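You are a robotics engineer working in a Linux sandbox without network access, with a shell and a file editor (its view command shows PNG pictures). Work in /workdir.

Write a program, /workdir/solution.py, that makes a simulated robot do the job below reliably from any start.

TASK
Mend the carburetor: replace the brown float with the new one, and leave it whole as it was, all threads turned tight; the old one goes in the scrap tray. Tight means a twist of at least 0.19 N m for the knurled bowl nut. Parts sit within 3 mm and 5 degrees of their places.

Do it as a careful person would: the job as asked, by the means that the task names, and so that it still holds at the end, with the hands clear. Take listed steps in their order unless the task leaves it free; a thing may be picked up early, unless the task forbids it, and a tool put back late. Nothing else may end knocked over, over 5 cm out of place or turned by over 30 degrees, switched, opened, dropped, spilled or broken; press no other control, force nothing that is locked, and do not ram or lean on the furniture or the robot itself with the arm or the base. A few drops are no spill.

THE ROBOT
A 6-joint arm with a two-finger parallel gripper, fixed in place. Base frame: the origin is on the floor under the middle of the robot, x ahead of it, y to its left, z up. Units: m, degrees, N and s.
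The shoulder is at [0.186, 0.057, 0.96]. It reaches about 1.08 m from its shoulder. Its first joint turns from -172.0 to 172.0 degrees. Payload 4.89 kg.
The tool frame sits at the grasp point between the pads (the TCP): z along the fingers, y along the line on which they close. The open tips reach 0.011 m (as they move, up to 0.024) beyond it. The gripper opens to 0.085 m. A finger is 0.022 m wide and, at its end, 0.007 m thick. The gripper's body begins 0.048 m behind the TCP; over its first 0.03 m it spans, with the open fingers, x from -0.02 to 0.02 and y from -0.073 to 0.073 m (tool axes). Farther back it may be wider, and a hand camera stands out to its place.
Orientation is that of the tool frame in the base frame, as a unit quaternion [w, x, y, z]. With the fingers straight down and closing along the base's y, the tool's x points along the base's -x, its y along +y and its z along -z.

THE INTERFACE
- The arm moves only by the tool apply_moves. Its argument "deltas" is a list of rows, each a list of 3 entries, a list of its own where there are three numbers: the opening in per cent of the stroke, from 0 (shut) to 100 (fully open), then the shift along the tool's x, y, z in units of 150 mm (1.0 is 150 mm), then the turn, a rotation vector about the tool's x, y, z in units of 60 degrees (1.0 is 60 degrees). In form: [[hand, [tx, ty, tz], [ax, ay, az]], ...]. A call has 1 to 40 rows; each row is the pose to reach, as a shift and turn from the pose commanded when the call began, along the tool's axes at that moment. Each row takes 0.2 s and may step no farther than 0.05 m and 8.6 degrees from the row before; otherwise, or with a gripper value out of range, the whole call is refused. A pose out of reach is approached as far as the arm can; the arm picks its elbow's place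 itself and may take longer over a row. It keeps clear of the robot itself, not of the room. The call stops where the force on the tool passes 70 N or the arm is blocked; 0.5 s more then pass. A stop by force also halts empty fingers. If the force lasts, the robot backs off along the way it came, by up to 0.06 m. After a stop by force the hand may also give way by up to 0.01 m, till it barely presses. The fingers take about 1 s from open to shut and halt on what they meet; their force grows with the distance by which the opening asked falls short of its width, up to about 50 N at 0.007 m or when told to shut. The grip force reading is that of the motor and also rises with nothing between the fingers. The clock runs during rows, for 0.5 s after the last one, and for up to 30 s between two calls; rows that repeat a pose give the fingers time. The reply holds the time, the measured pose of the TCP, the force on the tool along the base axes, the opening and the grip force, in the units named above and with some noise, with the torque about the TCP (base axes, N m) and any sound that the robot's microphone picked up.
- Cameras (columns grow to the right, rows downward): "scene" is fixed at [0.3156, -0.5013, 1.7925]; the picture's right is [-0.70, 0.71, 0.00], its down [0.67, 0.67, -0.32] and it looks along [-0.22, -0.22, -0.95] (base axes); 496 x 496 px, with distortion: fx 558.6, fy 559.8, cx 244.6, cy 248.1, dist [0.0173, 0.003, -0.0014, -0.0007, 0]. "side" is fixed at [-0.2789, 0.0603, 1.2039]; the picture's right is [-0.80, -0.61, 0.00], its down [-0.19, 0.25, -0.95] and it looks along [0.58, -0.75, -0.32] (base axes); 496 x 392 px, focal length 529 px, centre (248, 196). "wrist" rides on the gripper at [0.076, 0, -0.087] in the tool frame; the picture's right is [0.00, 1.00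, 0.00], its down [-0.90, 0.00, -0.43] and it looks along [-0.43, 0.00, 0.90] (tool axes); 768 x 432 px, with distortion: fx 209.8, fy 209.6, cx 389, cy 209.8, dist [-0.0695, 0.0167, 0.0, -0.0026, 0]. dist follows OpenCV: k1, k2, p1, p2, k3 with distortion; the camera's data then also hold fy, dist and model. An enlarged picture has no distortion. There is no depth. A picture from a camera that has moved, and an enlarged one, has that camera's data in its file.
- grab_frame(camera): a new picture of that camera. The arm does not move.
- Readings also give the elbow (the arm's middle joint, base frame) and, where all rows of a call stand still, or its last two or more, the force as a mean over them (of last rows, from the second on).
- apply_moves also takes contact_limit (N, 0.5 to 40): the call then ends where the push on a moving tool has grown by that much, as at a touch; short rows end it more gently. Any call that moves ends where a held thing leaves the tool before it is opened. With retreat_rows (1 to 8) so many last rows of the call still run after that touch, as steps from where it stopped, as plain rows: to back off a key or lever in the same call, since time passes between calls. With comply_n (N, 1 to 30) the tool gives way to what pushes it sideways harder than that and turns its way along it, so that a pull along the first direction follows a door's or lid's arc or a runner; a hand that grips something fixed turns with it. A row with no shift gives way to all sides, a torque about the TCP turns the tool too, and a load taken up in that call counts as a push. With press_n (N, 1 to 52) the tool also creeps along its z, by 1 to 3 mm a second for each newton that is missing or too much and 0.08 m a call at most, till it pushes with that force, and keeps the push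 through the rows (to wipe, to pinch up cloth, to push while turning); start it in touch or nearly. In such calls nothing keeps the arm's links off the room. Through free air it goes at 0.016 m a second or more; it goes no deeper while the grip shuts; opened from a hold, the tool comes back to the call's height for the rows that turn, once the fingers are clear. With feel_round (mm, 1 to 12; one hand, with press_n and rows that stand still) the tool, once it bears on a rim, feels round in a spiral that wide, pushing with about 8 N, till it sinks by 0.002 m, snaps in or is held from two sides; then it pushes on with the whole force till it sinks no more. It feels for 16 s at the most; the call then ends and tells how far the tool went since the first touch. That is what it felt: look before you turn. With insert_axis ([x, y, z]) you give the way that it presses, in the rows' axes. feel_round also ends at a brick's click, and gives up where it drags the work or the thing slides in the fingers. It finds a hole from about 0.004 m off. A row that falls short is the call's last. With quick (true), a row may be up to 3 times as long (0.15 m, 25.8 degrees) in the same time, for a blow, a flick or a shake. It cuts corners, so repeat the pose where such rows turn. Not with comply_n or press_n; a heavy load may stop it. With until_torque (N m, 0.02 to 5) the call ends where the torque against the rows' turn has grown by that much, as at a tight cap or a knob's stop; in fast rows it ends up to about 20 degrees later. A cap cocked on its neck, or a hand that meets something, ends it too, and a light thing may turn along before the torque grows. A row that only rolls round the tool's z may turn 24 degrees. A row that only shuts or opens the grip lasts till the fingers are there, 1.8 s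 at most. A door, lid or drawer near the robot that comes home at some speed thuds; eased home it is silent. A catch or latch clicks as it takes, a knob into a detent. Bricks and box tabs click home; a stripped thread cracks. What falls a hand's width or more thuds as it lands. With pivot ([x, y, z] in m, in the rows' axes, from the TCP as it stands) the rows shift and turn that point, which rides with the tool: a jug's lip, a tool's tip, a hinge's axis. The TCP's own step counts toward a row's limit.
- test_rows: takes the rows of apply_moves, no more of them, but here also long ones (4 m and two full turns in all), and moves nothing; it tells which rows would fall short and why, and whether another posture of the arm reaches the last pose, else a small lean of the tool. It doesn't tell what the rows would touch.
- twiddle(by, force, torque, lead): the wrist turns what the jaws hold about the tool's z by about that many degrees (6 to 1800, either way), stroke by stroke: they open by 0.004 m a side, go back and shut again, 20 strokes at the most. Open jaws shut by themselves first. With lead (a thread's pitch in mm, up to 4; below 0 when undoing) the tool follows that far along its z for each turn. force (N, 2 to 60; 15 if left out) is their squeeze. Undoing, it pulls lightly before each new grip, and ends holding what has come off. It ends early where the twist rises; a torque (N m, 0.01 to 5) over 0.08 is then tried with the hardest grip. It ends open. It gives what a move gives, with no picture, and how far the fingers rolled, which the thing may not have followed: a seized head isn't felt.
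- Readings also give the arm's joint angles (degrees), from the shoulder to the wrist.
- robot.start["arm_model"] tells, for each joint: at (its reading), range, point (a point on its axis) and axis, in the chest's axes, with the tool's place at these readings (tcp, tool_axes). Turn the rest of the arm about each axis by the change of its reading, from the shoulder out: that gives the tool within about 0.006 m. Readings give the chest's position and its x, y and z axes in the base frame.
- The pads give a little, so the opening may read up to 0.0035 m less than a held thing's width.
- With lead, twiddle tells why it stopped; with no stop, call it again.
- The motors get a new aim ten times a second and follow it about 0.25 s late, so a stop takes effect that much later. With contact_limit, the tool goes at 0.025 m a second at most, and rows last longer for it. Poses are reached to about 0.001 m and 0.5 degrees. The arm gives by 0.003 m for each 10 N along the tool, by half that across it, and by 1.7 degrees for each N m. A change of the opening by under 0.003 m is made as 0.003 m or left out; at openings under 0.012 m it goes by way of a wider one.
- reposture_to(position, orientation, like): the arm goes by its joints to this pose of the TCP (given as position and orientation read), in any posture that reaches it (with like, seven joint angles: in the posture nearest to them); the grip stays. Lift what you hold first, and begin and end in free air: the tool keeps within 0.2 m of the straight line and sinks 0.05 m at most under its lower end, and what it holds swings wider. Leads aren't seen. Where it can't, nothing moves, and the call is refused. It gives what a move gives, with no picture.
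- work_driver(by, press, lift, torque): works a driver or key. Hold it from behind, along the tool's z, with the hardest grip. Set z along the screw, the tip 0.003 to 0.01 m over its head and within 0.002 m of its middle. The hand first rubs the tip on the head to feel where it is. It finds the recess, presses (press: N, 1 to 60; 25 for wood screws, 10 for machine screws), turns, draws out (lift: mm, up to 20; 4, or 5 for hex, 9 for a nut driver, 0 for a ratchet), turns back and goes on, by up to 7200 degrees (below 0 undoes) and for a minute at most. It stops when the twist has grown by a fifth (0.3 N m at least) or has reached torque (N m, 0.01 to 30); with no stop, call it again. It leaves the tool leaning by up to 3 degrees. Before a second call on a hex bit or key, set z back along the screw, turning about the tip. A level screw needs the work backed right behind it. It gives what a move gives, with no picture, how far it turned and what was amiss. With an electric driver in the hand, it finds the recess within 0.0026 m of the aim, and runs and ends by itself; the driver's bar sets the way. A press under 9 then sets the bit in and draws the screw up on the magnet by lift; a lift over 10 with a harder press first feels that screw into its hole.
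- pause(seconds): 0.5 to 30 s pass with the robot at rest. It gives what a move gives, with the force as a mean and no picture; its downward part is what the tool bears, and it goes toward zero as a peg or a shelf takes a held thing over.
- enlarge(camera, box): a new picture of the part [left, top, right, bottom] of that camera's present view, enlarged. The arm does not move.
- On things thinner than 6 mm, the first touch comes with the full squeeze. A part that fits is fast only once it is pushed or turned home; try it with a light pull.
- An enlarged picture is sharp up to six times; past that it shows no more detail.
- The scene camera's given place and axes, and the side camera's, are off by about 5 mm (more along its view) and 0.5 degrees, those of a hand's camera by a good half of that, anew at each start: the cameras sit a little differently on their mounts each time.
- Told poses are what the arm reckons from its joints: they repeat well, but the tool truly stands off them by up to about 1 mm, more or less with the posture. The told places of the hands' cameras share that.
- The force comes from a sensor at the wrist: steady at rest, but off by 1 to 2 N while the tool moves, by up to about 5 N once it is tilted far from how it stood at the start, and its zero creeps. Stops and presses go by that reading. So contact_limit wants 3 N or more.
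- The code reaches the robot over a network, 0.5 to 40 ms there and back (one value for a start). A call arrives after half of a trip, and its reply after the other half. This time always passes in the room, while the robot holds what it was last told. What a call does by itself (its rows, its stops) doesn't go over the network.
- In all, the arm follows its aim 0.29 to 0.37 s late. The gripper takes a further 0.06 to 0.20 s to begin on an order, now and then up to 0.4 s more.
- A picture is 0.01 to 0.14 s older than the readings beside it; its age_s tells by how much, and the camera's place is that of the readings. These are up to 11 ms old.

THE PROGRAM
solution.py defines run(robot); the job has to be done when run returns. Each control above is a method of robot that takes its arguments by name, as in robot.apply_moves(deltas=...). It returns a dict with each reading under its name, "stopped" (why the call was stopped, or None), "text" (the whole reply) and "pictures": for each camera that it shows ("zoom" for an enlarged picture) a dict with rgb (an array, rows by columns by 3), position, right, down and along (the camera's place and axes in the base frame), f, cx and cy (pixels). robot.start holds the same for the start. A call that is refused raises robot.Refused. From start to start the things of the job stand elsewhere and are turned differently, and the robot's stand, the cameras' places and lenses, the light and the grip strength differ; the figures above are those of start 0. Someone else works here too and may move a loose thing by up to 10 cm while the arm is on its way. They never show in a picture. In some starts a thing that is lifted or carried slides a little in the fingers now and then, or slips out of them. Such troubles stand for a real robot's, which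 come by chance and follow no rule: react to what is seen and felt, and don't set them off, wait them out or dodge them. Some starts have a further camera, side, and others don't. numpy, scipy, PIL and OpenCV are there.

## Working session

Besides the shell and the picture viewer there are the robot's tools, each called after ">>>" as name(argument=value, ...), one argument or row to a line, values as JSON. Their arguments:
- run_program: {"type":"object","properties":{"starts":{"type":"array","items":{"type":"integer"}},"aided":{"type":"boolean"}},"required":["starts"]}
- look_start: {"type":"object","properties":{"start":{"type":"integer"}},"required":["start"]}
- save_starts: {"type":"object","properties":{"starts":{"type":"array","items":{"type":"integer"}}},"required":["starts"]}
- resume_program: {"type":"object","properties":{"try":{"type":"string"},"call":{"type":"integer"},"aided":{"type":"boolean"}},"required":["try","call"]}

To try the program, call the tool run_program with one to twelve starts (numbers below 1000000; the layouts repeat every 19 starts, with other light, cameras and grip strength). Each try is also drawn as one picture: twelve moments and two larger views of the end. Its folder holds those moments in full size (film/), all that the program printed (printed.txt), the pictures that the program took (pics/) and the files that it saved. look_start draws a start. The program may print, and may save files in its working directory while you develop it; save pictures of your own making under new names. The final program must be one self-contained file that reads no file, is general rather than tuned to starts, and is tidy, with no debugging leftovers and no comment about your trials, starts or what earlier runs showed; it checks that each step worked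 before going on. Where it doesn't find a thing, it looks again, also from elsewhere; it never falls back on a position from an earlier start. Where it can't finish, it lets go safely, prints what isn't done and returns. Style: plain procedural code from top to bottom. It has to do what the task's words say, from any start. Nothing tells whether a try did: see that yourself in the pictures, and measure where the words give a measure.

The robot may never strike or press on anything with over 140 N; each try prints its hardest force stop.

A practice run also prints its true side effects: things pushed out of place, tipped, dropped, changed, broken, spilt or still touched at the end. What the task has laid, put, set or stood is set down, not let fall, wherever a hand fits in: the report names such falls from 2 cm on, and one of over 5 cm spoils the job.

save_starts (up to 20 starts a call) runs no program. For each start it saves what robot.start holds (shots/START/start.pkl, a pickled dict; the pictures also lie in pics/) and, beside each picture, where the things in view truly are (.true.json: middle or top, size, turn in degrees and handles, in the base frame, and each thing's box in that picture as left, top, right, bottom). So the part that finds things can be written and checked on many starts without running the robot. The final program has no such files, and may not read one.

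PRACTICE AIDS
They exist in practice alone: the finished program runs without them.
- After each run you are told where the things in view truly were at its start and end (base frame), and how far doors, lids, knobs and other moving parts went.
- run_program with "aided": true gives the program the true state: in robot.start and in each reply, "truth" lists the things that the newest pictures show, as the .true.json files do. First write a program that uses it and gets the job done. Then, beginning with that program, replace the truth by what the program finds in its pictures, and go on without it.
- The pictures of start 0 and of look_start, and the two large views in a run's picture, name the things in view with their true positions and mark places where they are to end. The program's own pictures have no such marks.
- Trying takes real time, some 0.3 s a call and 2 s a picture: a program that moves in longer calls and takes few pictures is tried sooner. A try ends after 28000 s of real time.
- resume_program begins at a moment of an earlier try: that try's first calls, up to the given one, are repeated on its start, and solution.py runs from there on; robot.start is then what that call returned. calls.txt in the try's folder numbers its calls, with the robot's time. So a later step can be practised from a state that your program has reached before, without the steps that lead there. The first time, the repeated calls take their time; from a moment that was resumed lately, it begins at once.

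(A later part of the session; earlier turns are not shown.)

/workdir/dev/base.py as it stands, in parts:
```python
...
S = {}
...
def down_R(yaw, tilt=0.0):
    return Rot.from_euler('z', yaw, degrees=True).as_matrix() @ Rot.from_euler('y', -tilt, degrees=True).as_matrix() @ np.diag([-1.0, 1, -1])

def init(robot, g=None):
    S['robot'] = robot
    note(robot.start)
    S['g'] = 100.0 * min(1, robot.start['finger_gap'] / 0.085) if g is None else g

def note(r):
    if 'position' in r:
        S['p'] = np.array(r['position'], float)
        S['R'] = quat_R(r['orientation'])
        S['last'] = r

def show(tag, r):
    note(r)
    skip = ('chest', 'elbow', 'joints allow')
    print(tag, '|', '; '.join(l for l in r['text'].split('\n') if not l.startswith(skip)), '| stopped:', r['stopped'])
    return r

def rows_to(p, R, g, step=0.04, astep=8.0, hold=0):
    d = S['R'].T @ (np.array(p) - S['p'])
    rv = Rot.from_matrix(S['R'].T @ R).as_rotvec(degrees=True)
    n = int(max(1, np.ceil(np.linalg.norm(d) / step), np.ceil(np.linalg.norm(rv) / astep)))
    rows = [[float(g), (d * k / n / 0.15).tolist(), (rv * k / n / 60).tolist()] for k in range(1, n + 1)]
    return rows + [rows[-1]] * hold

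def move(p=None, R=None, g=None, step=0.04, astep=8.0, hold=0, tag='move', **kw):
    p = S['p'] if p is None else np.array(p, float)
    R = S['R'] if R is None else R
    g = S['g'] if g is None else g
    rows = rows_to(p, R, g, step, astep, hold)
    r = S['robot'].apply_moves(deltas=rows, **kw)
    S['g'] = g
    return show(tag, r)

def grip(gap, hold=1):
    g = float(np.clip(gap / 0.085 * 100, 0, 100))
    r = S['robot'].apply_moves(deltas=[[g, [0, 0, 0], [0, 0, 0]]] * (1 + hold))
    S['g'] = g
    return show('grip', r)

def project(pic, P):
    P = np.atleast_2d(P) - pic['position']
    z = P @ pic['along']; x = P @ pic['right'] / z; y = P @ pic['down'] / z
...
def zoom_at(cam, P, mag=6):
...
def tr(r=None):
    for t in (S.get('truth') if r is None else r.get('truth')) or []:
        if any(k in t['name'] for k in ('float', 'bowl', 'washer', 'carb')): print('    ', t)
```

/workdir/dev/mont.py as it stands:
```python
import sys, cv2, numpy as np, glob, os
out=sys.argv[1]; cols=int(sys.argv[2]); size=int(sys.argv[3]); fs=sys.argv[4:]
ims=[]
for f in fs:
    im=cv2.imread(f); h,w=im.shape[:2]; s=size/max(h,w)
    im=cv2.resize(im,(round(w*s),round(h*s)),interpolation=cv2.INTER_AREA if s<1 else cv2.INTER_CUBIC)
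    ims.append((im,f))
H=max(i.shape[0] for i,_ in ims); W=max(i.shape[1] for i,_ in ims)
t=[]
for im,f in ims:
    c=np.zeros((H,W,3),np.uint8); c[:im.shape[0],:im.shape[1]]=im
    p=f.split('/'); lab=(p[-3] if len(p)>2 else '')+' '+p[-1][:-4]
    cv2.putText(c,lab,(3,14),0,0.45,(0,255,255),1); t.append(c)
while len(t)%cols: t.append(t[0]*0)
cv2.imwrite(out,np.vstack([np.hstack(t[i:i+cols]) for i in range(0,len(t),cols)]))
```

View /tmp/m.png

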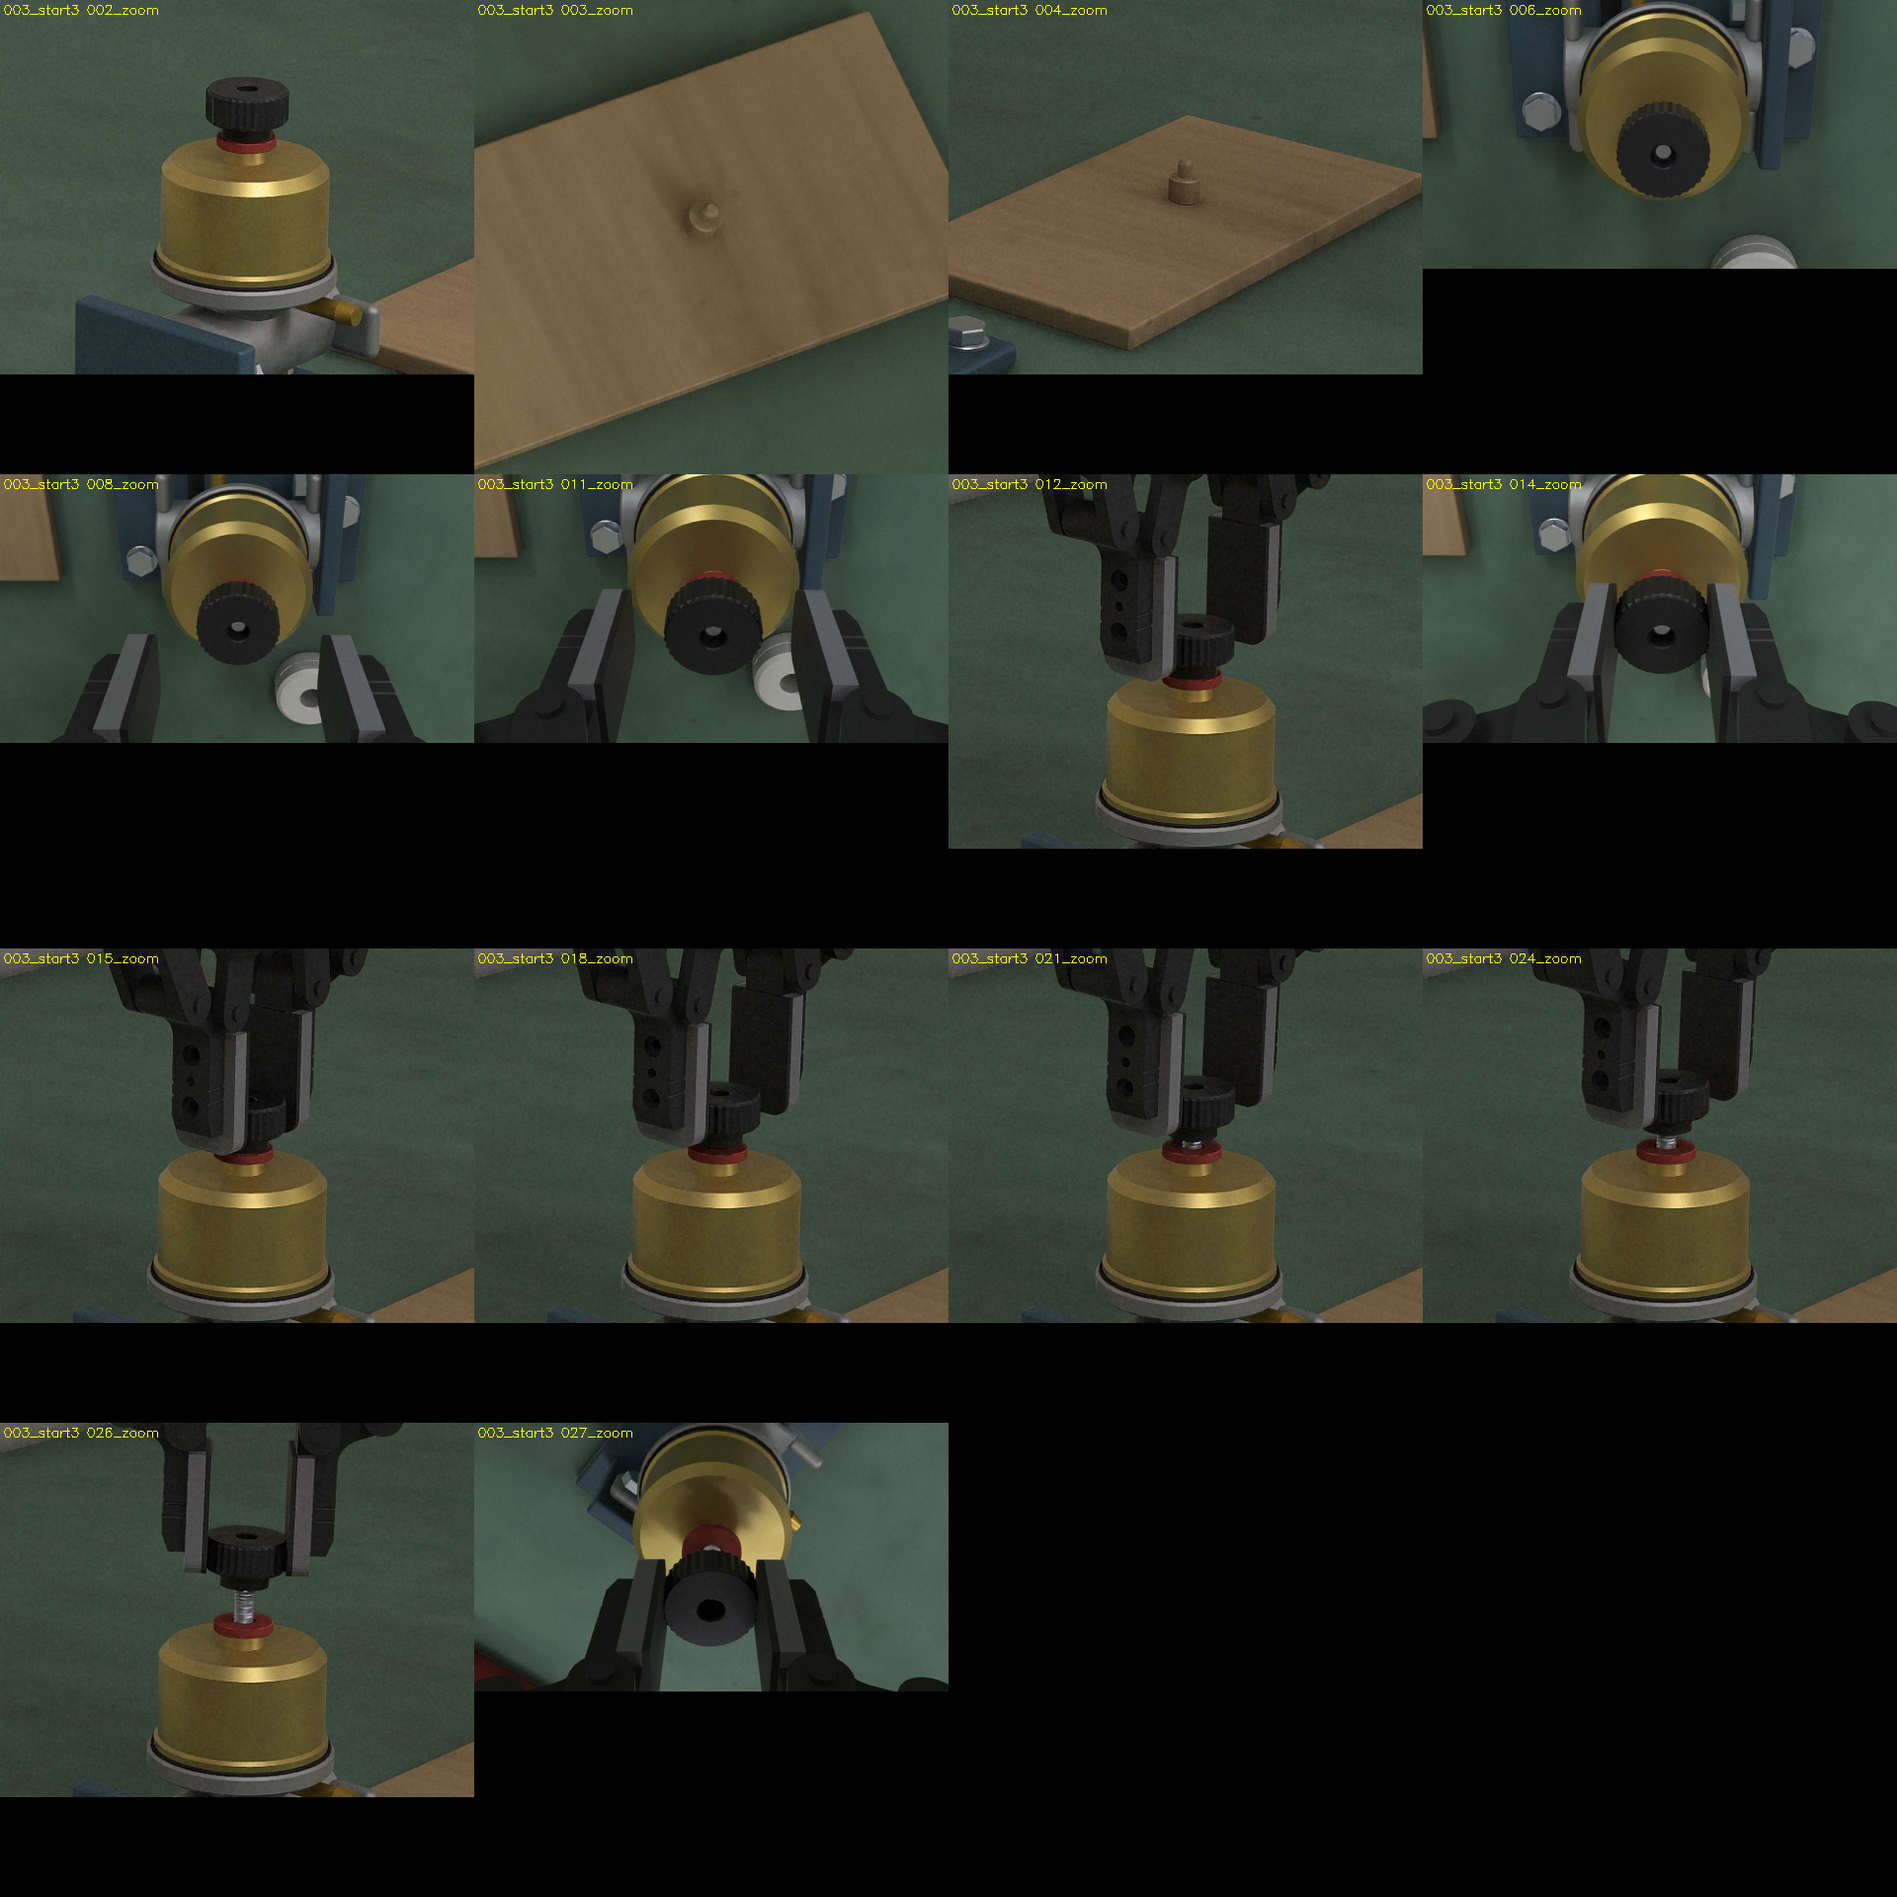

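```bash
cd /workdir && cat > dev/u.py <<'E'
import json, numpy as np, cv2
np.set_printoptions(precision=4, suppress=True, linewidth=200)
def load(f):
    f=f.replace('.png','').replace('.json','')
    p=json.load(open(f+'.json'))
    for k in ('position','right','down','along','dist'):
        if k in p: p[k]=np.array(p[k],float)
    p['rgb']=cv2.imread(f+'.png')[:,:,::-1].copy()
    return p
def ray(p,u,v):
    x=(u-p['cx'])/p['f']; y=(v-p['cy'])/p.get('fy',p['f'])
    if 'dist' in p:
        x,y=cv2.undistortPoints(np.array([[[x,y]]],float),np.eye(3),p['dist'])[0,0]
    return p['right']*x+p['down']*y+p['along']
def onz(p,u,v,z):
    d=ray(p,u,v); return p['position']+d*(z-p['position'][2])/d[2]
E
python3 -c "
import sys; sys.path.insert(0,'dev')
from u import *
p=load('runs/003_start3/pics/003_zoom'); print(onz(p,240*496/480,213*496/480,0.763))
for uv in [(400,13),(0,150)]: print(onz(p,uv[0]*496/480,uv[1]*496/480,0.7475))
p=load('runs/003_start3/pics/004_zoom'); print(onz(p,240*496/480,164*496/480,0.763))
"
cat > dev/e3.py <<'E'
def run(robot):
    init(robot, 0)
    C = np.array([0.775,-0.07,0.0])
    Z = np.array([0,0,1.0])
    R0 = down_R(0)
    move(C+Z*0.92, step=0.01)
    move(C+Z*0.92, R0)
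    zoom_at('wrist', C+Z*0.87, 4); tr()
    N = np.array([0.72,-0.33,0]); P = np.array([0.765,-0.28,0]); B = np.array([0.775,-0.215,0])
    move(N+Z*0.92, R0)
    move(N+Z*0.785, R0)
    move(N+Z*0.765, R0, step=0.003, contact_limit=3)
    zoom_at('side', N+Z*0.76, 6); tr()
    grip(0.04)
    zoom_at('wrist', N+Z*0.75, 4); tr()
    move(N+Z*0.82, R0)
    move(P+Z*0.81, R0)
    zoom_at('wrist', P+Z*0.76, 6); tr()
    move(P+Z*0.92, R0)
    move(C+Z*0.92, R0, g=35)
    zoom_at('wrist', C+Z*0.85, 6); tr()
    zoom_at('side', C+Z*0.85, 6)
    move(C+Z*0.8655, R0, step=0.01, contact_limit=4)
    zoom_at('side', C+Z*0.85, 6)
    grip(0.016)
    zoom_at('side', C+Z*0.85, 6)
    zoom_at('wrist', C+Z*0.85, 6); tr()
    move(C+Z*0.90, R0, step=0.01, contact_limit=4)
    zoom_at('side', C+Z*0.85, 6)
    zoom_at('wrist', C+Z*0.88, 6); tr()
E
cat dev/base.py dev/e3.py > solution.py
```

```text
[ 0.7716 -0.2824  0.763 ]
[ 0.822  -0.3674  0.7475]
[ 0.8216 -0.2235  0.7475]
[ 0.763  -0.2777  0.763 ]
```

>>> resume_program(
  try="003_start3",
  call=21,
  aided=true,
)

```text
start 3: the program ran to its end; ended at 240 s after 26 calls; force stops 0; side effects: cb washer is still touched; picture: runs/004_start3/film.png
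truly, at the start (base frame, m): new float middle [0.883, -0.028, 0.75], turned -57.0 degrees; float bowl middle [0.775, -0.07, 0.826], turned -90.0 degrees; knurled bowl nut middle [0.775, -0.07, 0.854], turned -90.0 degrees; scrap tray top [0.775, 0.19, 0.744], turned -90.0 degrees; carburetor parts board middle [0.765, -0.265, 0.752], turned -90.0 degrees
truly, at the end (base frame, m): new float middle [0.883, -0.028, 0.75], turned -57.0 degrees; float bowl middle [0.775, -0.07, 0.826], turned -90.0 degrees; red sealing washer middle [0.775, -0.07, 0.88], turned -90.0 degrees; knurled bowl nut middle [0.72, -0.33, 0.755], turned -92.0 degrees; scrap tray top [0.775, 0.19, 0.744], turned -90.0 degrees; carburetor parts board middle [0.765, -0.265, 0.752], turned -90.0 degrees; scrap tray middle [0.775, 0.19, 0.755], turned -90.0 degrees; carburetor leaflet middle [1.138, 0.033, 0.873], turned -90.0 degrees; bearing cup middle [0.797, 0.311, 0.761], turned -90.0 degrees; tall flange nut middle [0.731, 0.311, 0.754], turned -90.0 degrees
_gap: 0.0296; gripper_force: 0.1; joint angles: [-16.5, 38.1, 0.0, 80.3, 118.0, 89.7, -16.8] | stopped: None
grip | clock: 237.9; position: [0.775, -0.0703, 0.8656]; orientation: [-0.003, -0.002, 1.0, 0.004]; wrist_force: [0.1, 0.2, 0.8]; mean force: [-0.03, -0.1, 0.59]; moment: [-0.02, 0.02, 0.03]; finger_gap: 0.0179; gripper_force: 19.9; joint angles: [-16.5, 38.1, 0.0, 80.3, 118.0, 89.7, -16.7] | stopped: None
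     {'name': 'new float', 'centre': [0.883, -0.028, 0.75], 'size': [0.04, 0.04, 0.02], 'yaw': -57.0, 'tilt': 0, 'foot_top_z': [0.74, 0.76]}
     {'name': 'float bowl', 'centre': [0.775, -0.07, 0.826], 'size': [0.052, 0.052, 0.036], 'yaw': -90.0, 'tilt': 0, 'foot_top_z': [0.808, 0.844]}
     {'name': 'red sealing washer', 'centre': [0.775, -0.07, 0.846], 'size': [0.018, 0.018, 0.003], 'yaw': -89.0, 'tilt': 0, 'foot_top_z': [0.844, 0.847]}
     {'name': 'knurled bowl nut', 'centre': [0.72, -0.33, 0.755], 'size': [0.025, 0.025, 0.015], 'yaw': -92.0, 'tilt': 0, 'foot_top_z': [0.748, 0.763]}
     {'name': 'carburetor parts board', 'centre': [0.765, -0.265, 0.752], 'size': [0.2, 0.1, 0.024], 'yaw': -90.0, 'tilt': 0, 'foot_top_z': [0.74, 0.763]}
     {'name': 'carburetor leaflet', 'centre': [1.138, 0.033, 0.873], 'size': [0.42, 0.193, 0.265], 'yaw': -90.0, 'tilt': 0, 'foot_top_z': [0.74, 1.005]}
move | clock: 240.0; position: [0.7744, -0.0697, 0.8996]; orientation: [0.001, 0.002, 1.0, -0.003]; wrist_force: [-0.1, -0.2, 0.2]; moment: [0.02, -0.01, -0.01]; finger_gap: 0.0179; gripper_force: 20.2; joint angles: [-16.2, 35.8, 0.0, 78.8, 114.7, 90.2, -16.0] | stopped: None
     {'name': 'new float', 'centre': [0.883, -0.028, 0.75], 'size': [0.04, 0.04, 0.02], 'yaw': -57.0, 'tilt': 0, 'foot_top_z': [0.74, 0.76]}
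     {'name': 'float bowl', 'centre': [0.775, -0.07, 0.826], 'size': [0.052, 0.052, 0.036], 'yaw': -90.0, 'tilt': 0, 'foot_top_z': [0.808, 0.844]}
     {'name': 'red sealing washer', 'centre': [0.775, -0.07, 0.88], 'size': [0.018, 0.018, 0.003], 'yaw': -90.0, 'tilt': 1, 'foot_top_z': [0.878, 0.881]}
     {'name': 'knurled bowl nut', 'centre': [0.72, -0.33, 0.755], 'size': [0.025, 0.025, 0.015], 'yaw': -92.0, 'tilt': 0, 'foot_top_z': [0.748, 0.763]}
     {'name': 'carburetor parts board', 'centre': [0.765, -0.265, 0.752], 'size': [0.2, 0.1, 0.024], 'yaw': -90.0, 'tilt': 0, 'foot_top_z': [0.74, 0.763]}
     {'name': 'carburetor leaflet', 'centre': [1.138, 0.033, 0.873], 'size': [0.42, 0.193, 0.265], 'yaw': -90.0, 'tilt': 0, 'foot_top_z': [0.74, 1.005]}
```

```bash
cd /workdir && grep -v "^    " runs/004_start3/printed.txt | cut -c1-500; tail -5 runs/004_start3/calls.txt; ls runs/004_start3/pics; python3 dev/mont.py /tmp/m.png 4 480 $(ls runs/004_start3/pics/*zoom.png | tail -11)
```

```text
move | clock: 217.7; position: [0.7752, -0.0698, 0.9198]; orientation: [-0.012, 0.905, -0.424, 0.0]; wrist_force: [0.2, -0.1, -0.3]; moment: [0.0, 0.03, -0.01]; finger_gap: 0.0248; gripper_force: 41.9; joint angles: [-16.8, 34.6, 0.0, 77.6, 112.3, 88.7, -146.6] | stopped: None
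move | clock: 221.7; position: [0.7748, -0.0698, 0.9197]; orientation: [-0.002, -0.002, 1.0, 0.002]; wrist_force: [0.4, 0.2, 0.1]; moment: [-0.03, 0.06, 0.01]; finger_gap: 0.0248; gripper_force: 42.2; joint angles: [-16.4, 34.9, 0.0, 77.1, 111.7, 89.9, -16.6] | stopped: None
move | clock: 223.9; position: [0.7197, -0.3305, 0.9211]; orientation: [0.002, 0.002, 1.0, -0.003]; wrist_force: [0.0, -0.1, 0.2]; moment: [0.01, 0.01, 0.0]; finger_gap: 0.0248; gripper_force: 41.2; joint angles: [-37.0, 37.2, 0.0, 73.1, 110.5, 90.1, -36.9] | stopped: None
move | clock: 225.4; position: [0.7198, -0.3298, 0.7851]; orientation: [-0.001, -0.002, 1.0, -0.001]; wrist_force: [0.4, -0.3, 0.6]; moment: [0.04, 0.06, 0.02]; finger_gap: 0.0248; gripper_force: 41.6; joint angles: [-37.0, 46.1, 0.0, 79.4, 125.5, 90.1, -37.2] | stopped: None
move | clock: 226.9; position: [0.7197, -0.3298, 0.7776]; orientation: [-0.002, -0.003, 1.0, -0.001]; wrist_force: [0.2, -0.2, 0.7]; moment: [0.03, 0.05, 0.01]; finger_gap: 0.0248; gripper_force: 41.5; joint angles: [-37.0, 46.7, 0.0, 79.5, 126.1, 90.1, -37.3]; stopped in row 5: the force on the tool changed by as much as was asked; the commanded pose now lies on the row's line, as far along as the tool got | stopped: stopped in row 5: the force on the tool changed by as much as was asked; the c
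grip | clock: 228.2; position: [0.7197, -0.3298, 0.7776]; orientation: [-0.002, -0.003, 1.0, -0.001]; wrist_force: [0.4, -0.2, 0.3]; mean force: [0.39, -0.16, 0.44]; moment: [0.03, 0.07, 0.01]; finger_gap: 0.0396; gripper_force: 0.1; joint angles: [-37.0, 46.7, 0.0, 79.5, 126.1, 90.2, -37.3] | stopped: None
move | clock: 229.3; position: [0.7199, -0.3297, 0.8198]; orientation: [0.001, 0.002, 1.0, 0.004]; wrist_force: [-0.1, 0.1, -0.2]; moment: [-0.03, 0.0, -0.01]; finger_gap: 0.0396; gripper_force: 0.0; joint angles: [-37.2, 43.5, 0.0, 78.3, 121.6, 89.7, -37.0] | stopped: None
move | clock: 230.3; position: [0.765, -0.2805, 0.8099]; orientation: [-0.002, 0.002, 1.0, -0.001]; wrist_force: [-0.1, 0.3, 0.0]; moment: [-0.05, -0.03, 0.01]; finger_gap: 0.0396; gripper_force: 0.0; joint angles: [-31.8, 46.8, 0.0, 73.7, 120.3, 90.3, -31.6] | stopped: None
move | clock: 231.6; position: [0.7647, -0.2794, 0.9207]; orientation: [0.001, -0.003, 1.0, -0.002]; wrist_force: [0.0, -0.2, -0.2]; moment: [0.04, 0.0, -0.01]; finger_gap: 0.0396; gripper_force: 0.0; joint angles: [-31.8, 40.0, 0.0, 68.3, 108.6, 90.1, -32.1] | stopped: None
move | clock: 233.4; position: [0.7759, -0.0705, 0.92]; orientation: [0.003, 0.002, 1.0, 0.0]; wrist_force: [-0.1, 0.2, 0.1]; moment: [-0.02, -0.02, 0.01]; finger_gap: 0.0296; gripper_force: 0.0; joint angles: [-16.4, 34.8, 0.0, 77.4, 112.4, 89.9, -16.2] | stopped: None
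move | clock: 236.3; position: [0.775, -0.0703, 0.8655]; orientation: [-0.003, -0.003, 1.0, 0.004]; wrist_force: [-0.2, 0.0, 0.5]; moment: [0.0, -0.02, 0.02]; finger_gap: 0.0296; gripper_force: 0.1; joint angles: [-16.5, 38.1, 0.0, 80.3, 118.0, 89.7, -16.8] | stopped: None
grip | clock: 237.9; position: [0.775, -0.0703, 0.8656]; orientation: [-0.003, -0.002, 1.0, 0.004]; wrist_force: [0.1, 0.2, 0.8]; mean force: [-0.03, -0.1, 0.59]; moment: [-0.02, 0.02, 0.03]; finger_gap: 0.0179; gripper_force: 19.9; joint angles: [-16.5, 38.1, 0.0, 80.3, 118.0, 89.7, -16.7] | stopped: None
move | clock: 240.0; position: [0.7744, -0.0697, 0.8996]; orientation: [0.001, 0.002, 1.0, -0.003]; wrist_force: [-0.1, -0.2, 0.2]; moment: [0.02, -0.01, -0.01]; finger_gap: 0.0179; gripper_force: 20.2; joint angles: [-16.2, 35.8, 0.0, 78.8, 114.7, 90.2, -16.0] | stopped: None
43 238.0 s enlarge
44 238.0 s enlarge
45 240.0 s apply_moves
46 240.1 s enlarge
47 240.1 s enlarge
030_wrist.json
030_wrist.png
031_zoom.json
031_zoom.png
035_side.json
035_side.png
036_zoom.json
036_zoom.png
038_zoom.json
038_zoom.png
041_zoom.json
041_zoom.png
045_zoom.json
045_zoom.png
046_zoom.json
046_zoom.png
048_zoom.json
048_zoom.png
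050_zoom.json
050_zoom.png
051_zoom.json
051_zoom.png
053_zoom.json
053_zoom.png
054_zoom.json
054_zoom.png
```

View /tmp/m.png

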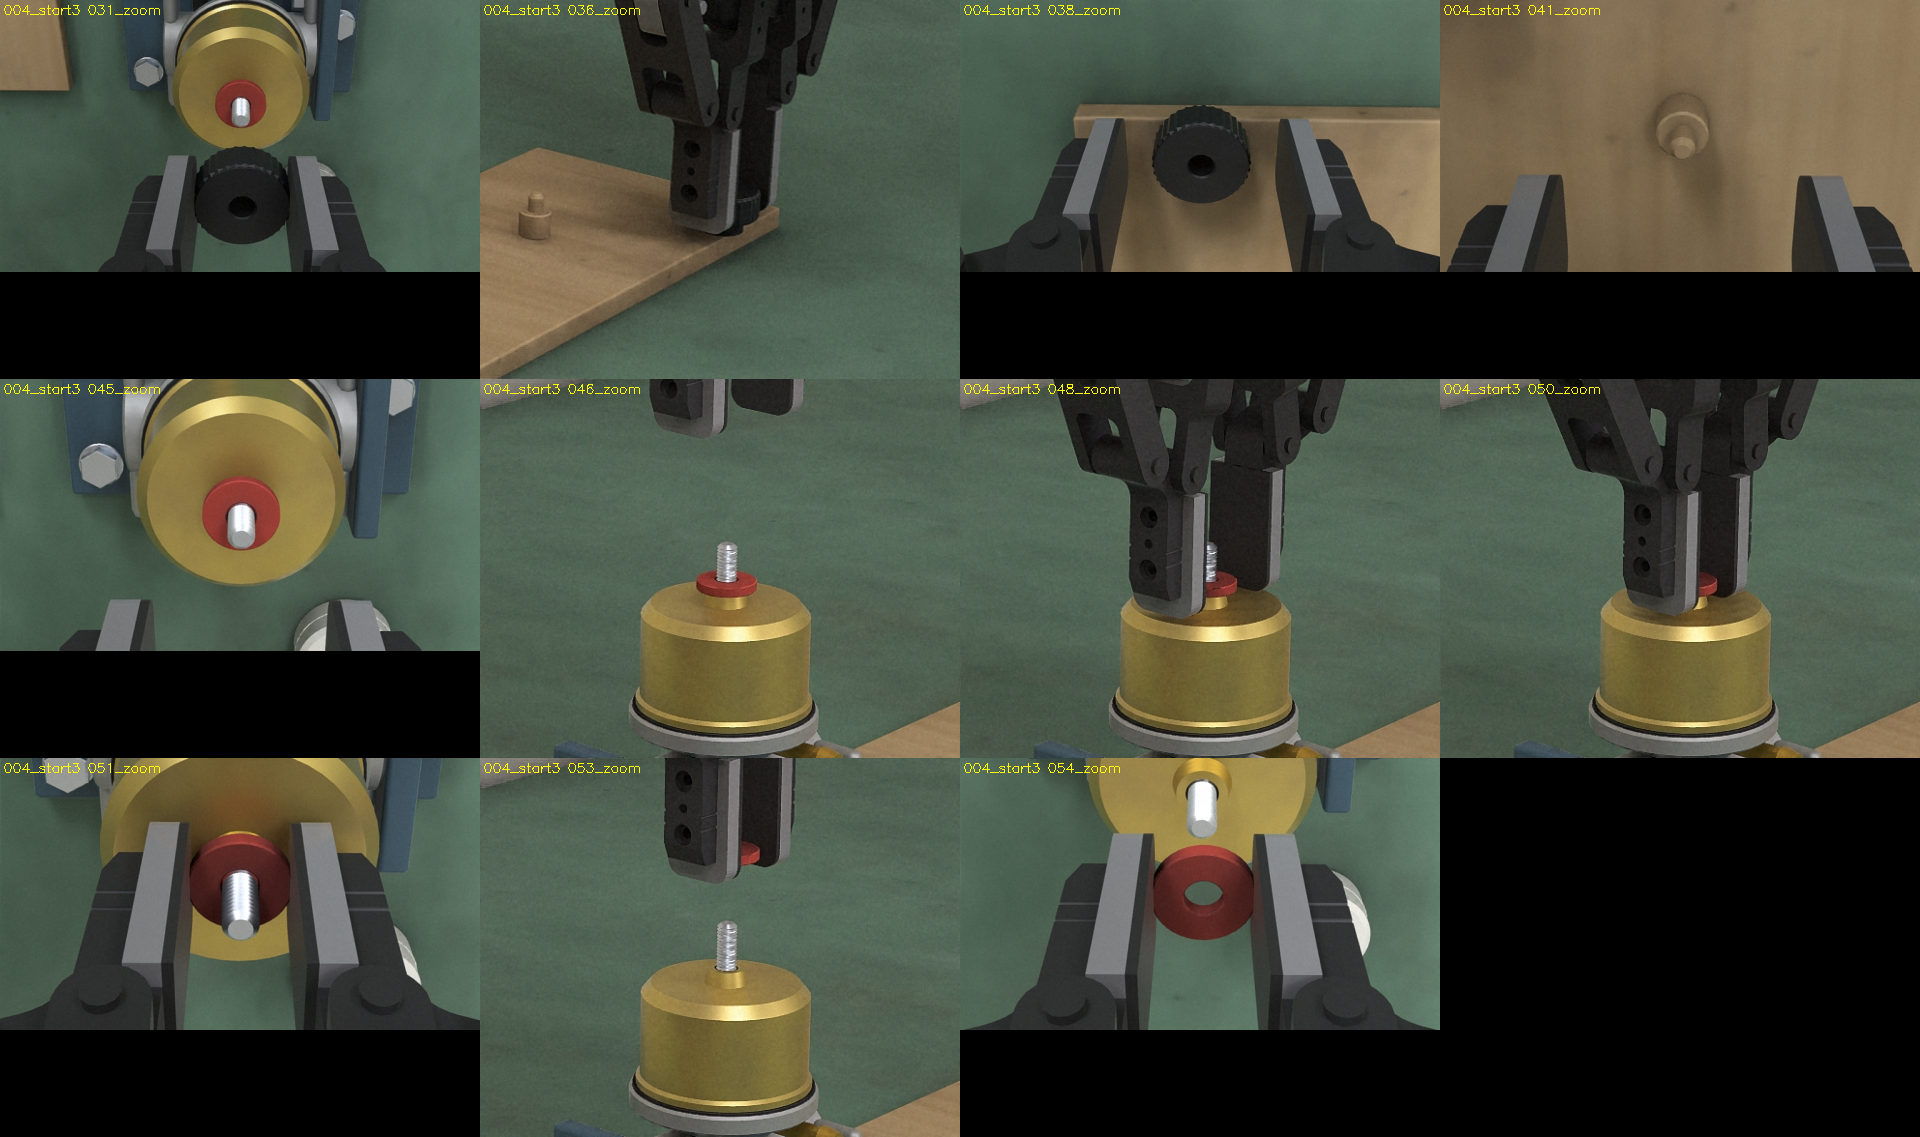

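```bash
cd /workdir && python3 -c "
import sys; sys.path.insert(0,'dev')
from u import *
k=768/480
p=load('runs/004_start3/pics/041_zoom'); print(onz(p,243*k,147*k,0.7635))
p=load('runs/004_start3/pics/045_zoom'); print(onz(p,241*k,(539-379)*k,0.858))
"
cat > dev/e4.py <<'E'
def run(robot):
    init(robot, 0.016/0.085*100)
    C = np.array([0.775,-0.07,0.0])
    Z = np.array([0,0,1.0])
    R0 = down_R(0)
    N = np.array([0.72,-0.33,0]); P = np.array([0.765,-0.279,0]); B = np.array([0.765,-0.21,0])
    g = S['g']
    def raw(d, w=(0,0,0), n=1):
        r = robot.apply_moves(deltas=[[g, [x/150 for x in d], [x/60 for x in w]]]*n)
        print(d, w, n, r['position'], r['orientation'], r['joint angles'])
        note(r)
    for d in [(0,0,0),(0,0,0),(0.2,0,0),(0.2,0,0),(0.2,0,0),(0.2,0,0),(-0.2,0,0),(-0.2,0,0),(-0.2,0,0),(-0.2,0,0),(0,0.3,0),(0,0.3,0),(0,0.3,0),(0,-0.9,0),(0,0,-2),(0,0,-2),(0,0,-2),(0,0,-5),(0,0,-5),(0,0,16),(0,0,-16),(0,0,16),(0,0,-16),(0,0,16),(0,0,0)]:
        raw(d)
    for w in [(0.2,0,0),(0.2,0,0),(-0.4,0,0),(0,0.2,0),(0,0.2,0),(0,-0.4,0)]:
        raw((0,0,0), w)
    move(P+Z*0.90, R0)
    move(P+Z*0.80, R0)
    zoom_at('wrist', P+Z*0.77, 6); tr()
    zoom_at('side', P+Z*0.76, 6)
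    move(P+Z*0.77, R0, step=0.002, contact_limit=3)
    zoom_at('wrist', P+Z*0.76, 6); tr()
    zoom_at('side', P+Z*0.76, 6)
E
cat dev/base.py dev/e4.py > solution.py
```

```text
[ 0.764  -0.2797  0.7635]
[ 0.7754 -0.0699  0.858 ]
```

>>> resume_program(
  try="004_start3",
  call=45,
  aided=true,
)

```text
start 3: the program ran to its end; ended at 273 s after 40 calls; force stops 0; side effects: cb washer is still touched; picture: runs/005_start3/film.png
truly, at the start (base frame, m): new float middle [0.883, -0.028, 0.75], turned -57.0 degrees; float bowl middle [0.775, -0.07, 0.826], turned -90.0 degrees; knurled bowl nut middle [0.775, -0.07, 0.854], turned -90.0 degrees; scrap tray top [0.775, 0.19, 0.744], turned -90.0 degrees; carburetor parts board middle [0.765, -0.265, 0.752], turned -90.0 degrees
truly, at the end (base frame, m): new float middle [0.883, -0.028, 0.75], turned -57.0 degrees; float bowl middle [0.775, -0.07, 0.826], turned -90.0 degrees; red sealing washer middle [0.765, -0.278, 0.759], turned -90.0 degrees; knurled bowl nut middle [0.72, -0.329, 0.755], turned -92.0 degrees; scrap tray top [0.775, 0.19, 0.744], turned -90.0 degrees; carburetor parts board middle [0.765, -0.264, 0.752], turned -90.0 degrees
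.2, 0.2]; moment: [-0.03, -0.05, 0.01]; finger_gap: 0.0179; gripper_force: 20.0; joint angles: [-31.7, 41.1, 0.0, 69.6, 110.8, 90.1, -31.9] | stopped: None
move | clock: 268.9; position: [0.7655, -0.2787, 0.8006]; orientation: [0.001, 0.0, 1.0, -0.001]; wrist_force: [0.3, -0.7, 0.4]; moment: [0.1, 0.02, 0.02]; finger_gap: 0.0179; gripper_force: 20.2; joint angles: [-31.7, 47.3, 0.0, 74.3, 121.7, 90.0, -31.7] | stopped: None
     {'name': 'new float', 'centre': [0.883, -0.028, 0.75], 'size': [0.04, 0.04, 0.02], 'yaw': -57.0, 'tilt': 0, 'foot_top_z': [0.74, 0.76]}
     {'name': 'float bowl', 'centre': [0.775, -0.07, 0.826], 'size': [0.052, 0.052, 0.036], 'yaw': -90.0, 'tilt': 0, 'foot_top_z': [0.808, 0.844]}
     {'name': 'red sealing washer', 'centre': [0.766, -0.278, 0.78], 'size': [0.018, 0.018, 0.003], 'yaw': -90.0, 'tilt': 1, 'foot_top_z': [0.778, 0.782]}
     {'name': 'knurled bowl nut', 'centre': [0.72, -0.33, 0.755], 'size': [0.025, 0.025, 0.015], 'yaw': -92.0, 'tilt': 0, 'foot_top_z': [0.748, 0.763]}
     {'name': 'carburetor parts board', 'centre': [0.765, -0.265, 0.752], 'size': [0.2, 0.1, 0.024], 'yaw': -90.0, 'tilt': 0, 'foot_top_z': [0.74, 0.763]}
move | clock: 272.4; position: [0.7647, -0.2787, 0.7784]; orientation: [0.0, 0.002, 1.0, -0.001]; wrist_force: [-0.2, 0.1, 0.1]; moment: [-0.01, -0.03, 0.02]; finger_gap: 0.0179; gripper_force: 20.1; joint angles: [-31.7, 48.9, 0.0, 75.0, 124.0, 90.0, -31.5]; stopped in row 14: the force on the tool changed by as much as was asked; the commanded pose now lies on the row's line, as far along as the tool got | stopped: stopped in row 14: the force on the tool changed by as much as was asked; the commanded pose now lies on the row's line, as far along as the tool got
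     {'name': 'new float', 'centre': [0.883, -0.028, 0.75], 'size': [0.04, 0.04, 0.02], 'yaw': -57.0, 'tilt': 0, 'foot_top_z': [0.74, 0.76]}
     {'name': 'float bowl', 'centre': [0.775, -0.07, 0.826], 'size': [0.052, 0.052, 0.036], 'yaw': -90.0, 'tilt': 0, 'foot_top_z': [0.808, 0.844]}
     {'name': 'red sealing washer', 'centre': [0.765, -0.278, 0.759], 'size': [0.018, 0.018, 0.003], 'yaw': -90.0, 'tilt': 0, 'foot_top_z': [0.757, 0.76]}
     {'name': 'knurled bowl nut', 'centre': [0.72, -0.329, 0.755], 'size': [0.025, 0.025, 0.015], 'yaw': -92.0, 'tilt': 0, 'foot_top_z': [0.748, 0.763]}
     {'name': 'carburetor parts board', 'centre': [0.765, -0.264, 0.752], 'size': [0.2, 0.1, 0.024], 'yaw': -90.0, 'tilt': 0, 'foot_top_z': [0.74, 0.763]}
```

```bash
cd /workdir && grep -v "^    " runs/005_start3/printed.txt | cut -c1-200; tail -5 runs/005_start3/calls.txt; python3 dev/mont.py /tmp/m.png 4 480 $(ls runs/005_start3/pics/*zoom.png | tail -11)
```

```text
(0, 0, 0) (0, 0, 0) 1 [0.7745, -0.0696, 0.8996] [0.001, 0.003, 1.0, -0.003] [-16.2, 35.8, 0.0, 78.8, 114.8, 90.2, -16.0]
(0, 0, 0) (0, 0, 0) 1 [0.7745, -0.0696, 0.8997] [0.001, 0.003, 1.0, -0.003] [-16.2, 35.8, 0.0, 78.8, 114.8, 90.2, -16.0]
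(0.2, 0, 0) (0, 0, 0) 1 [0.7745, -0.0696, 0.8997] [0.001, 0.003, 1.0, -0.003] [-16.2, 35.8, 0.0, 78.8, 114.8, 90.2, -16.0]
(0.2, 0, 0) (0, 0, 0) 1 [0.7745, -0.0696, 0.8997] [0.001, 0.003, 1.0, -0.003] [-16.2, 35.8, 0.0, 78.8, 114.8, 90.2, -16.0]
(0.2, 0, 0) (0, 0, 0) 1 [0.7736, -0.0693, 0.8996] [0.001, 0.003, 1.0, -0.003] [-16.2, 35.7, 0.0, 79.0, 114.9, 90.2, -16.0]
(0.2, 0, 0) (0, 0, 0) 1 [0.7735, -0.0693, 0.8995] [0.001, 0.003, 1.0, -0.003] [-16.2, 35.7, 0.0, 79.0, 114.9, 90.2, -16.0]
(-0.2, 0, 0) (0, 0, 0) 1 [0.7735, -0.0693, 0.8995] [0.001, 0.003, 1.0, -0.003] [-16.2, 35.7, 0.0, 79.0, 114.9, 90.2, -16.0]
(-0.2, 0, 0) (0, 0, 0) 1 [0.7736, -0.0693, 0.8995] [0.001, 0.003, 1.0, -0.003] [-16.2, 35.7, 0.0, 79.0, 114.9, 90.2, -16.0]
(-0.2, 0, 0) (0, 0, 0) 1 [0.7746, -0.0695, 0.8995] [0.001, 0.003, 1.0, -0.003] [-16.2, 35.8, 0.0, 78.8, 114.8, 90.2, -16.0]
(-0.2, 0, 0) (0, 0, 0) 1 [0.7746, -0.0695, 0.8997] [0.001, 0.003, 1.0, -0.003] [-16.2, 35.8, 0.0, 78.8, 114.8, 90.2, -16.0]
(0, 0.3, 0) (0, 0, 0) 1 [0.7746, -0.0695, 0.8996] [0.001, 0.003, 1.0, -0.003] [-16.2, 35.8, 0.0, 78.8, 114.8, 90.2, -16.0]
(0, 0.3, 0) (0, 0, 0) 1 [0.7749, -0.0685, 0.8996] [0.001, 0.003, 1.0, -0.003] [-16.1, 35.8, 0.0, 78.8, 114.8, 90.2, -15.9]
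(0, 0.3, 0) (0, 0, 0) 1 [0.7749, -0.0685, 0.8996] [0.001, 0.003, 1.0, -0.003] [-16.2, 35.8, 0.0, 78.8, 114.8, 90.2, -15.9]
(0, -0.9, 0) (0, 0, 0) 1 [0.7748, -0.0696, 0.8997] [0.001, 0.003, 1.0, -0.003] [-16.2, 35.8, 0.0, 78.8, 114.8, 90.2, -16.0]
(0, 0, -2) (0, 0, 0) 1 [0.7745, -0.0695, 0.9018] [0.001, 0.003, 1.0, -0.003] [-16.2, 35.7, 0.0, 78.7, 114.5, 90.2, -16.0]
(0, 0, -2) (0, 0, 0) 1 [0.7747, -0.0695, 0.9038] [0.001, 0.003, 1.0, -0.003] [-16.2, 35.6, 0.0, 78.6, 114.3, 90.2, -16.0]
(0, 0, -2) (0, 0, 0) 1 [0.7745, -0.0697, 0.9061] [0.001, 0.003, 1.0, -0.003] [-16.2, 35.4, 0.0, 78.4, 114.0, 90.2, -16.0]
(0, 0, -5) (0, 0, 0) 1 [0.7743, -0.0695, 0.911] [0.001, 0.003, 1.0, -0.003] [-16.2, 35.1, 0.0, 78.1, 113.4, 90.2, -16.0]
(0, 0, -5) (0, 0, 0) 1 [0.7748, -0.0697, 0.916] [0.001, 0.003, 1.0, -0.003] [-16.2, 34.9, 0.0, 77.8, 112.8, 90.2, -16.0]
(0, 0, 16) (0, 0, 0) 1 [0.7747, -0.0698, 0.8998] [0.001, 0.003, 1.0, -0.003] [-16.2, 35.8, 0.0, 78.8, 114.7, 90.2, -16.0]
(0, 0, -16) (0, 0, 0) 1 [0.7748, -0.0697, 0.9158] [0.001, 0.003, 1.0, -0.003] [-16.2, 34.9, 0.0, 77.8, 112.8, 90.2, -16.0]
(0, 0, 16) (0, 0, 0) 1 [0.7747, -0.0696, 0.8998] [0.001, 0.003, 1.0, -0.003] [-16.2, 35.8, 0.0, 78.8, 114.7, 90.2, -16.0]
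(0, 0, -16) (0, 0, 0) 1 [0.7748, -0.0697, 0.9157] [0.001, 0.003, 1.0, -0.003] [-16.2, 34.9, 0.0, 77.8, 112.8, 90.2, -16.0]
(0, 0, 16) (0, 0, 0) 1 [0.7744, -0.0696, 0.8998] [0.001, 0.003, 1.0, -0.003] [-16.2, 35.8, 0.0, 78.8, 114.7, 90.2, -16.0]
(0, 0, 0) (0, 0, 0) 1 [0.7745, -0.0696, 0.9001] [0.001, 0.003, 1.0, -0.003] [-16.2, 35.7, 0.0, 78.8, 114.7, 90.2, -16.0]
(0, 0, 0) (0.2, 0, 0) 1 [0.7745, -0.0696, 0.9001] [0.001, 0.003, 1.0, -0.003] [-16.2, 35.7, 0.0, 78.8, 114.7, 90.2, -16.0]
(0, 0, 0) (0.2, 0, 0) 1 [0.7745, -0.0695, 0.9] [-0.001, 0.003, 1.0, -0.007] [-16.0, 35.8, 0.0, 78.7, 114.6, 90.7, -15.8]
(0, 0, 0) (-0.4, 0, 0) 1 [0.7745, -0.0696, 0.9] [0.001, 0.003, 1.0, -0.003] [-16.2, 35.8, 0.0, 78.8, 114.7, 90.2, -16.0]
(0, 0, 0) (0, 0.2, 0) 1 [0.7745, -0.0696, 0.9] [0.001, 0.003, 1.0, -0.003] [-16.2, 35.8, 0.0, 78.8, 114.7, 90.2, -16.0]
(0, 0, 0) (0, 0.2, 0) 1 [0.7745, -0.0696, 0.9] [0.001, 0.003, 1.0, -0.003] [-16.2, 35.8, 0.0, 78.8, 114.7, 90.2, -16.0]
(0, 0, 0) (0, -0.4, 0) 1 [0.7745, -0.0696, 0.9] [0.001, 0.003, 1.0, -0.003] [-16.2, 35.8, 0.0, 78.8, 114.7, 90.2, -16.0]
move | clock: 267.6; position: [0.7654, -0.2788, 0.8993]; orientation: [0.0, -0.002, 1.0, -0.001]; wrist_force: [-0.4, 0.2, 0.2]; moment: [-0.03, -0.05, 0.01]; finger_gap: 0.0179; gripper_force: 20.0;
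move | clock: 268.9; position: [0.7655, -0.2787, 0.8006]; orientation: [0.001, 0.0, 1.0, -0.001]; wrist_force: [0.3, -0.7, 0.4]; moment: [0.1, 0.02, 0.02]; finger_gap: 0.0179; gripper_force: 20.2; joi
move | clock: 272.4; position: [0.7647, -0.2787, 0.7784]; orientation: [0.0, 0.002, 1.0, -0.001]; wrist_force: [-0.2, 0.1, 0.1]; moment: [-0.01, -0.03, 0.02]; finger_gap: 0.0179; gripper_force: 20.1; 
81 269.1 s grab_frame
82 269.2 s enlarge
83 272.4 s apply_moves
84 272.5 s enlarge
85 272.5 s enlarge
```

View /tmp/m.png

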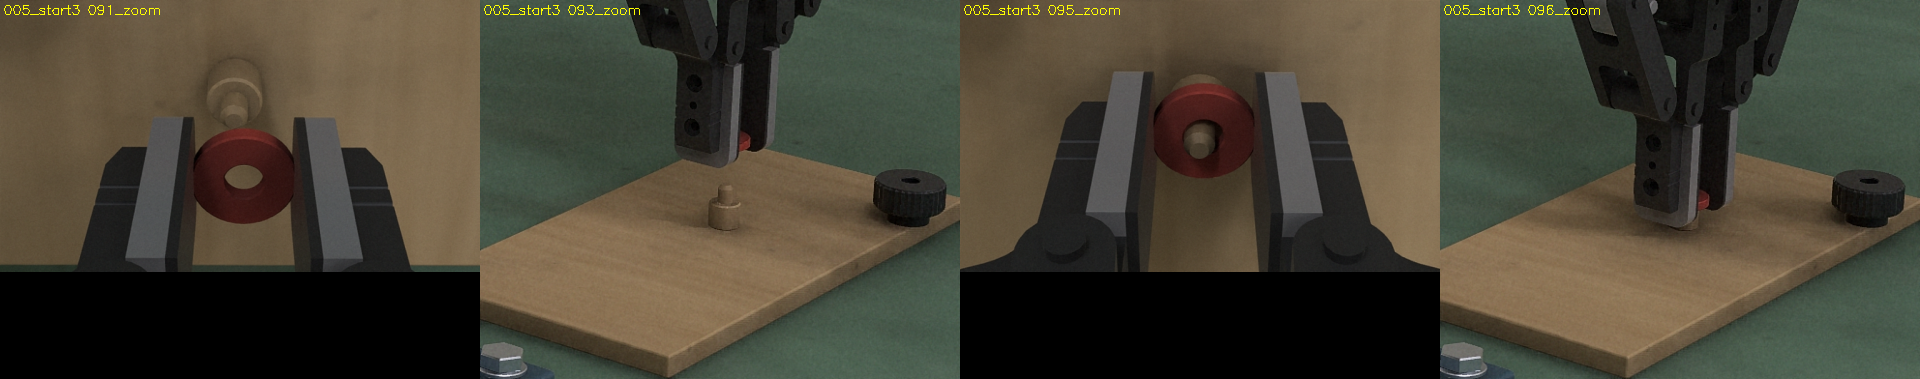

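```bash
cd /workdir && python3 - <<'E'
s=open('dev/base.py').read()
s=s.replace('''    note(robot.start)
''','''    note(robot.start); resync()
''')
s=s.replace('''def show(tag, r):''','''def resync():
    S['cp'] = S['p'].copy(); S['cR'] = S['R'].copy()

def show(tag, r):''')
s=s.replace('''    d = S['R'].T @ (np.array(p) - S['p'])
    rv = Rot.from_matrix(S['R'].T @ R)''','''    d = S['cR'].T @ (np.array(p) - S['cp'])
    rv = Rot.from_matrix(S['cR'].T @ R)''')
s=s.replace('''    p = S['p'] if p is None else np.array(p, float)
    R = S['R'] if R is None else R''','''    p = S['cp'] if p is None else np.array(p, float)
    R = S['cR'] if R is None else R''')
s=s.replace('''    S['g'] = g
    return show(tag, r)
''','''    S['g'] = g
    show(tag, r)
    if r['stopped'] or 'press_n' in kw or 'comply_n' in kw or 'out of reach' in r['text']:
        d = p - S['cp']; n = np.linalg.norm(d)
        if n > 1e-6 and 'press_n' not in kw and 'comply_n' not in kw:
            S['cp'] = S['cp'] + d / n * ((S['p'] - S['cp']) @ d / n)
        else: resync()
    else:
        S['cp'] = p; S['cR'] = R
    return r
''')
s=s.replace("'| stopped:', r['stopped'])","'| stopped' if r['stopped'] else '')")
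s=s.replace("print('    ', t)","print('    ', t['name'], t.get('centre'), t.get('size'), t.get('yaw'), t.get('tilt'), t.get('foot_top_z'))")
open('dev/base.py','w').write(s)
E
cat > dev/e5.py <<'E'
def run(robot):
    init(robot, 0.016/0.085*100)
    C = np.array([0.775,-0.07,0.0])
    Z = np.array([0,0,1.0])
    R0 = down_R(0)
    N = np.array([0.72,-0.33,0]); P = np.array([0.765,-0.279,0]); B = np.array([0.765,-0.21,0]); T = np.array([0.775,0.19,0]); F = np.array([0.883,-0.028,0])
    grip(0.03)
    move(P+Z*0.81, R0)
    zoom_at('wrist', P+Z*0.76, 6)
    move(P+Z*0.90, R0, g=80)
    move(C+Z*0.90, R0)
    zoom_at('wrist', C+Z*0.85, 4)
    move(C+Z*0.839, R0, step=0.01, contact_limit=4)
    grip(0.047)
    zoom_at('wrist', C+Z*0.84, 4)
    zoom_at('side', C+Z*0.83, 6); tr()
    move(C+Z*0.865, R0, step=0.005, contact_limit=8)
    zoom_at('side', C+Z*0.83, 6); tr()
    move(C+Z*0.905, R0, step=0.005, contact_limit=8)
    zoom_at('side', C+Z*0.83, 6); tr()
    zoom_at('wrist', C+Z*0.88, 3)
    move(B+Z*0.905, R0)
    move(B+Z*0.79, R0)
    move(B+Z*0.77, R0, step=0.002, contact_limit=3)
    grip(0.068)
    zoom_at('side', B+Z*0.76, 6); tr()
    move(B+Z*0.90, R0)
    move(C+Z*0.90, R0)
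    zoom_at('wrist', C+Z*0.83, 4); tr()
    move(C+Z*0.835, R0, step=0.01, contact_limit=4)
    zoom_at('side', C+Z*0.83, 6); tr()
    grip(0.038)
    zoom_at('wrist', C+Z*0.82, 4)
    move(C+Z*0.90, R0, step=0.005, contact_limit=8)
    zoom_at('side', C+Z*0.83, 6); tr()
    zoom_at('wrist', C+Z*0.88, 3)
    move(T+Z*0.90, R0)
    zoom_at('side', C+Z*0.83, 6); tr()
    zoom_at('scene', C+Z*0.83, 6); tr()
    move(T+Z*0.79, R0)
    move(T+Z*0.76, R0, step=0.002, contact_limit=3)
    grip(0.052)
    zoom_at('side', T+Z*0.76, 5); tr()
    move(T+Z*0.90, R0)
    move(C+Z*0.90, R0)
    zoom_at('wrist', C+Z*0.83, 4); tr()
E
cat dev/base.py dev/e5.py > solution.py
```

```text
(no output)
```

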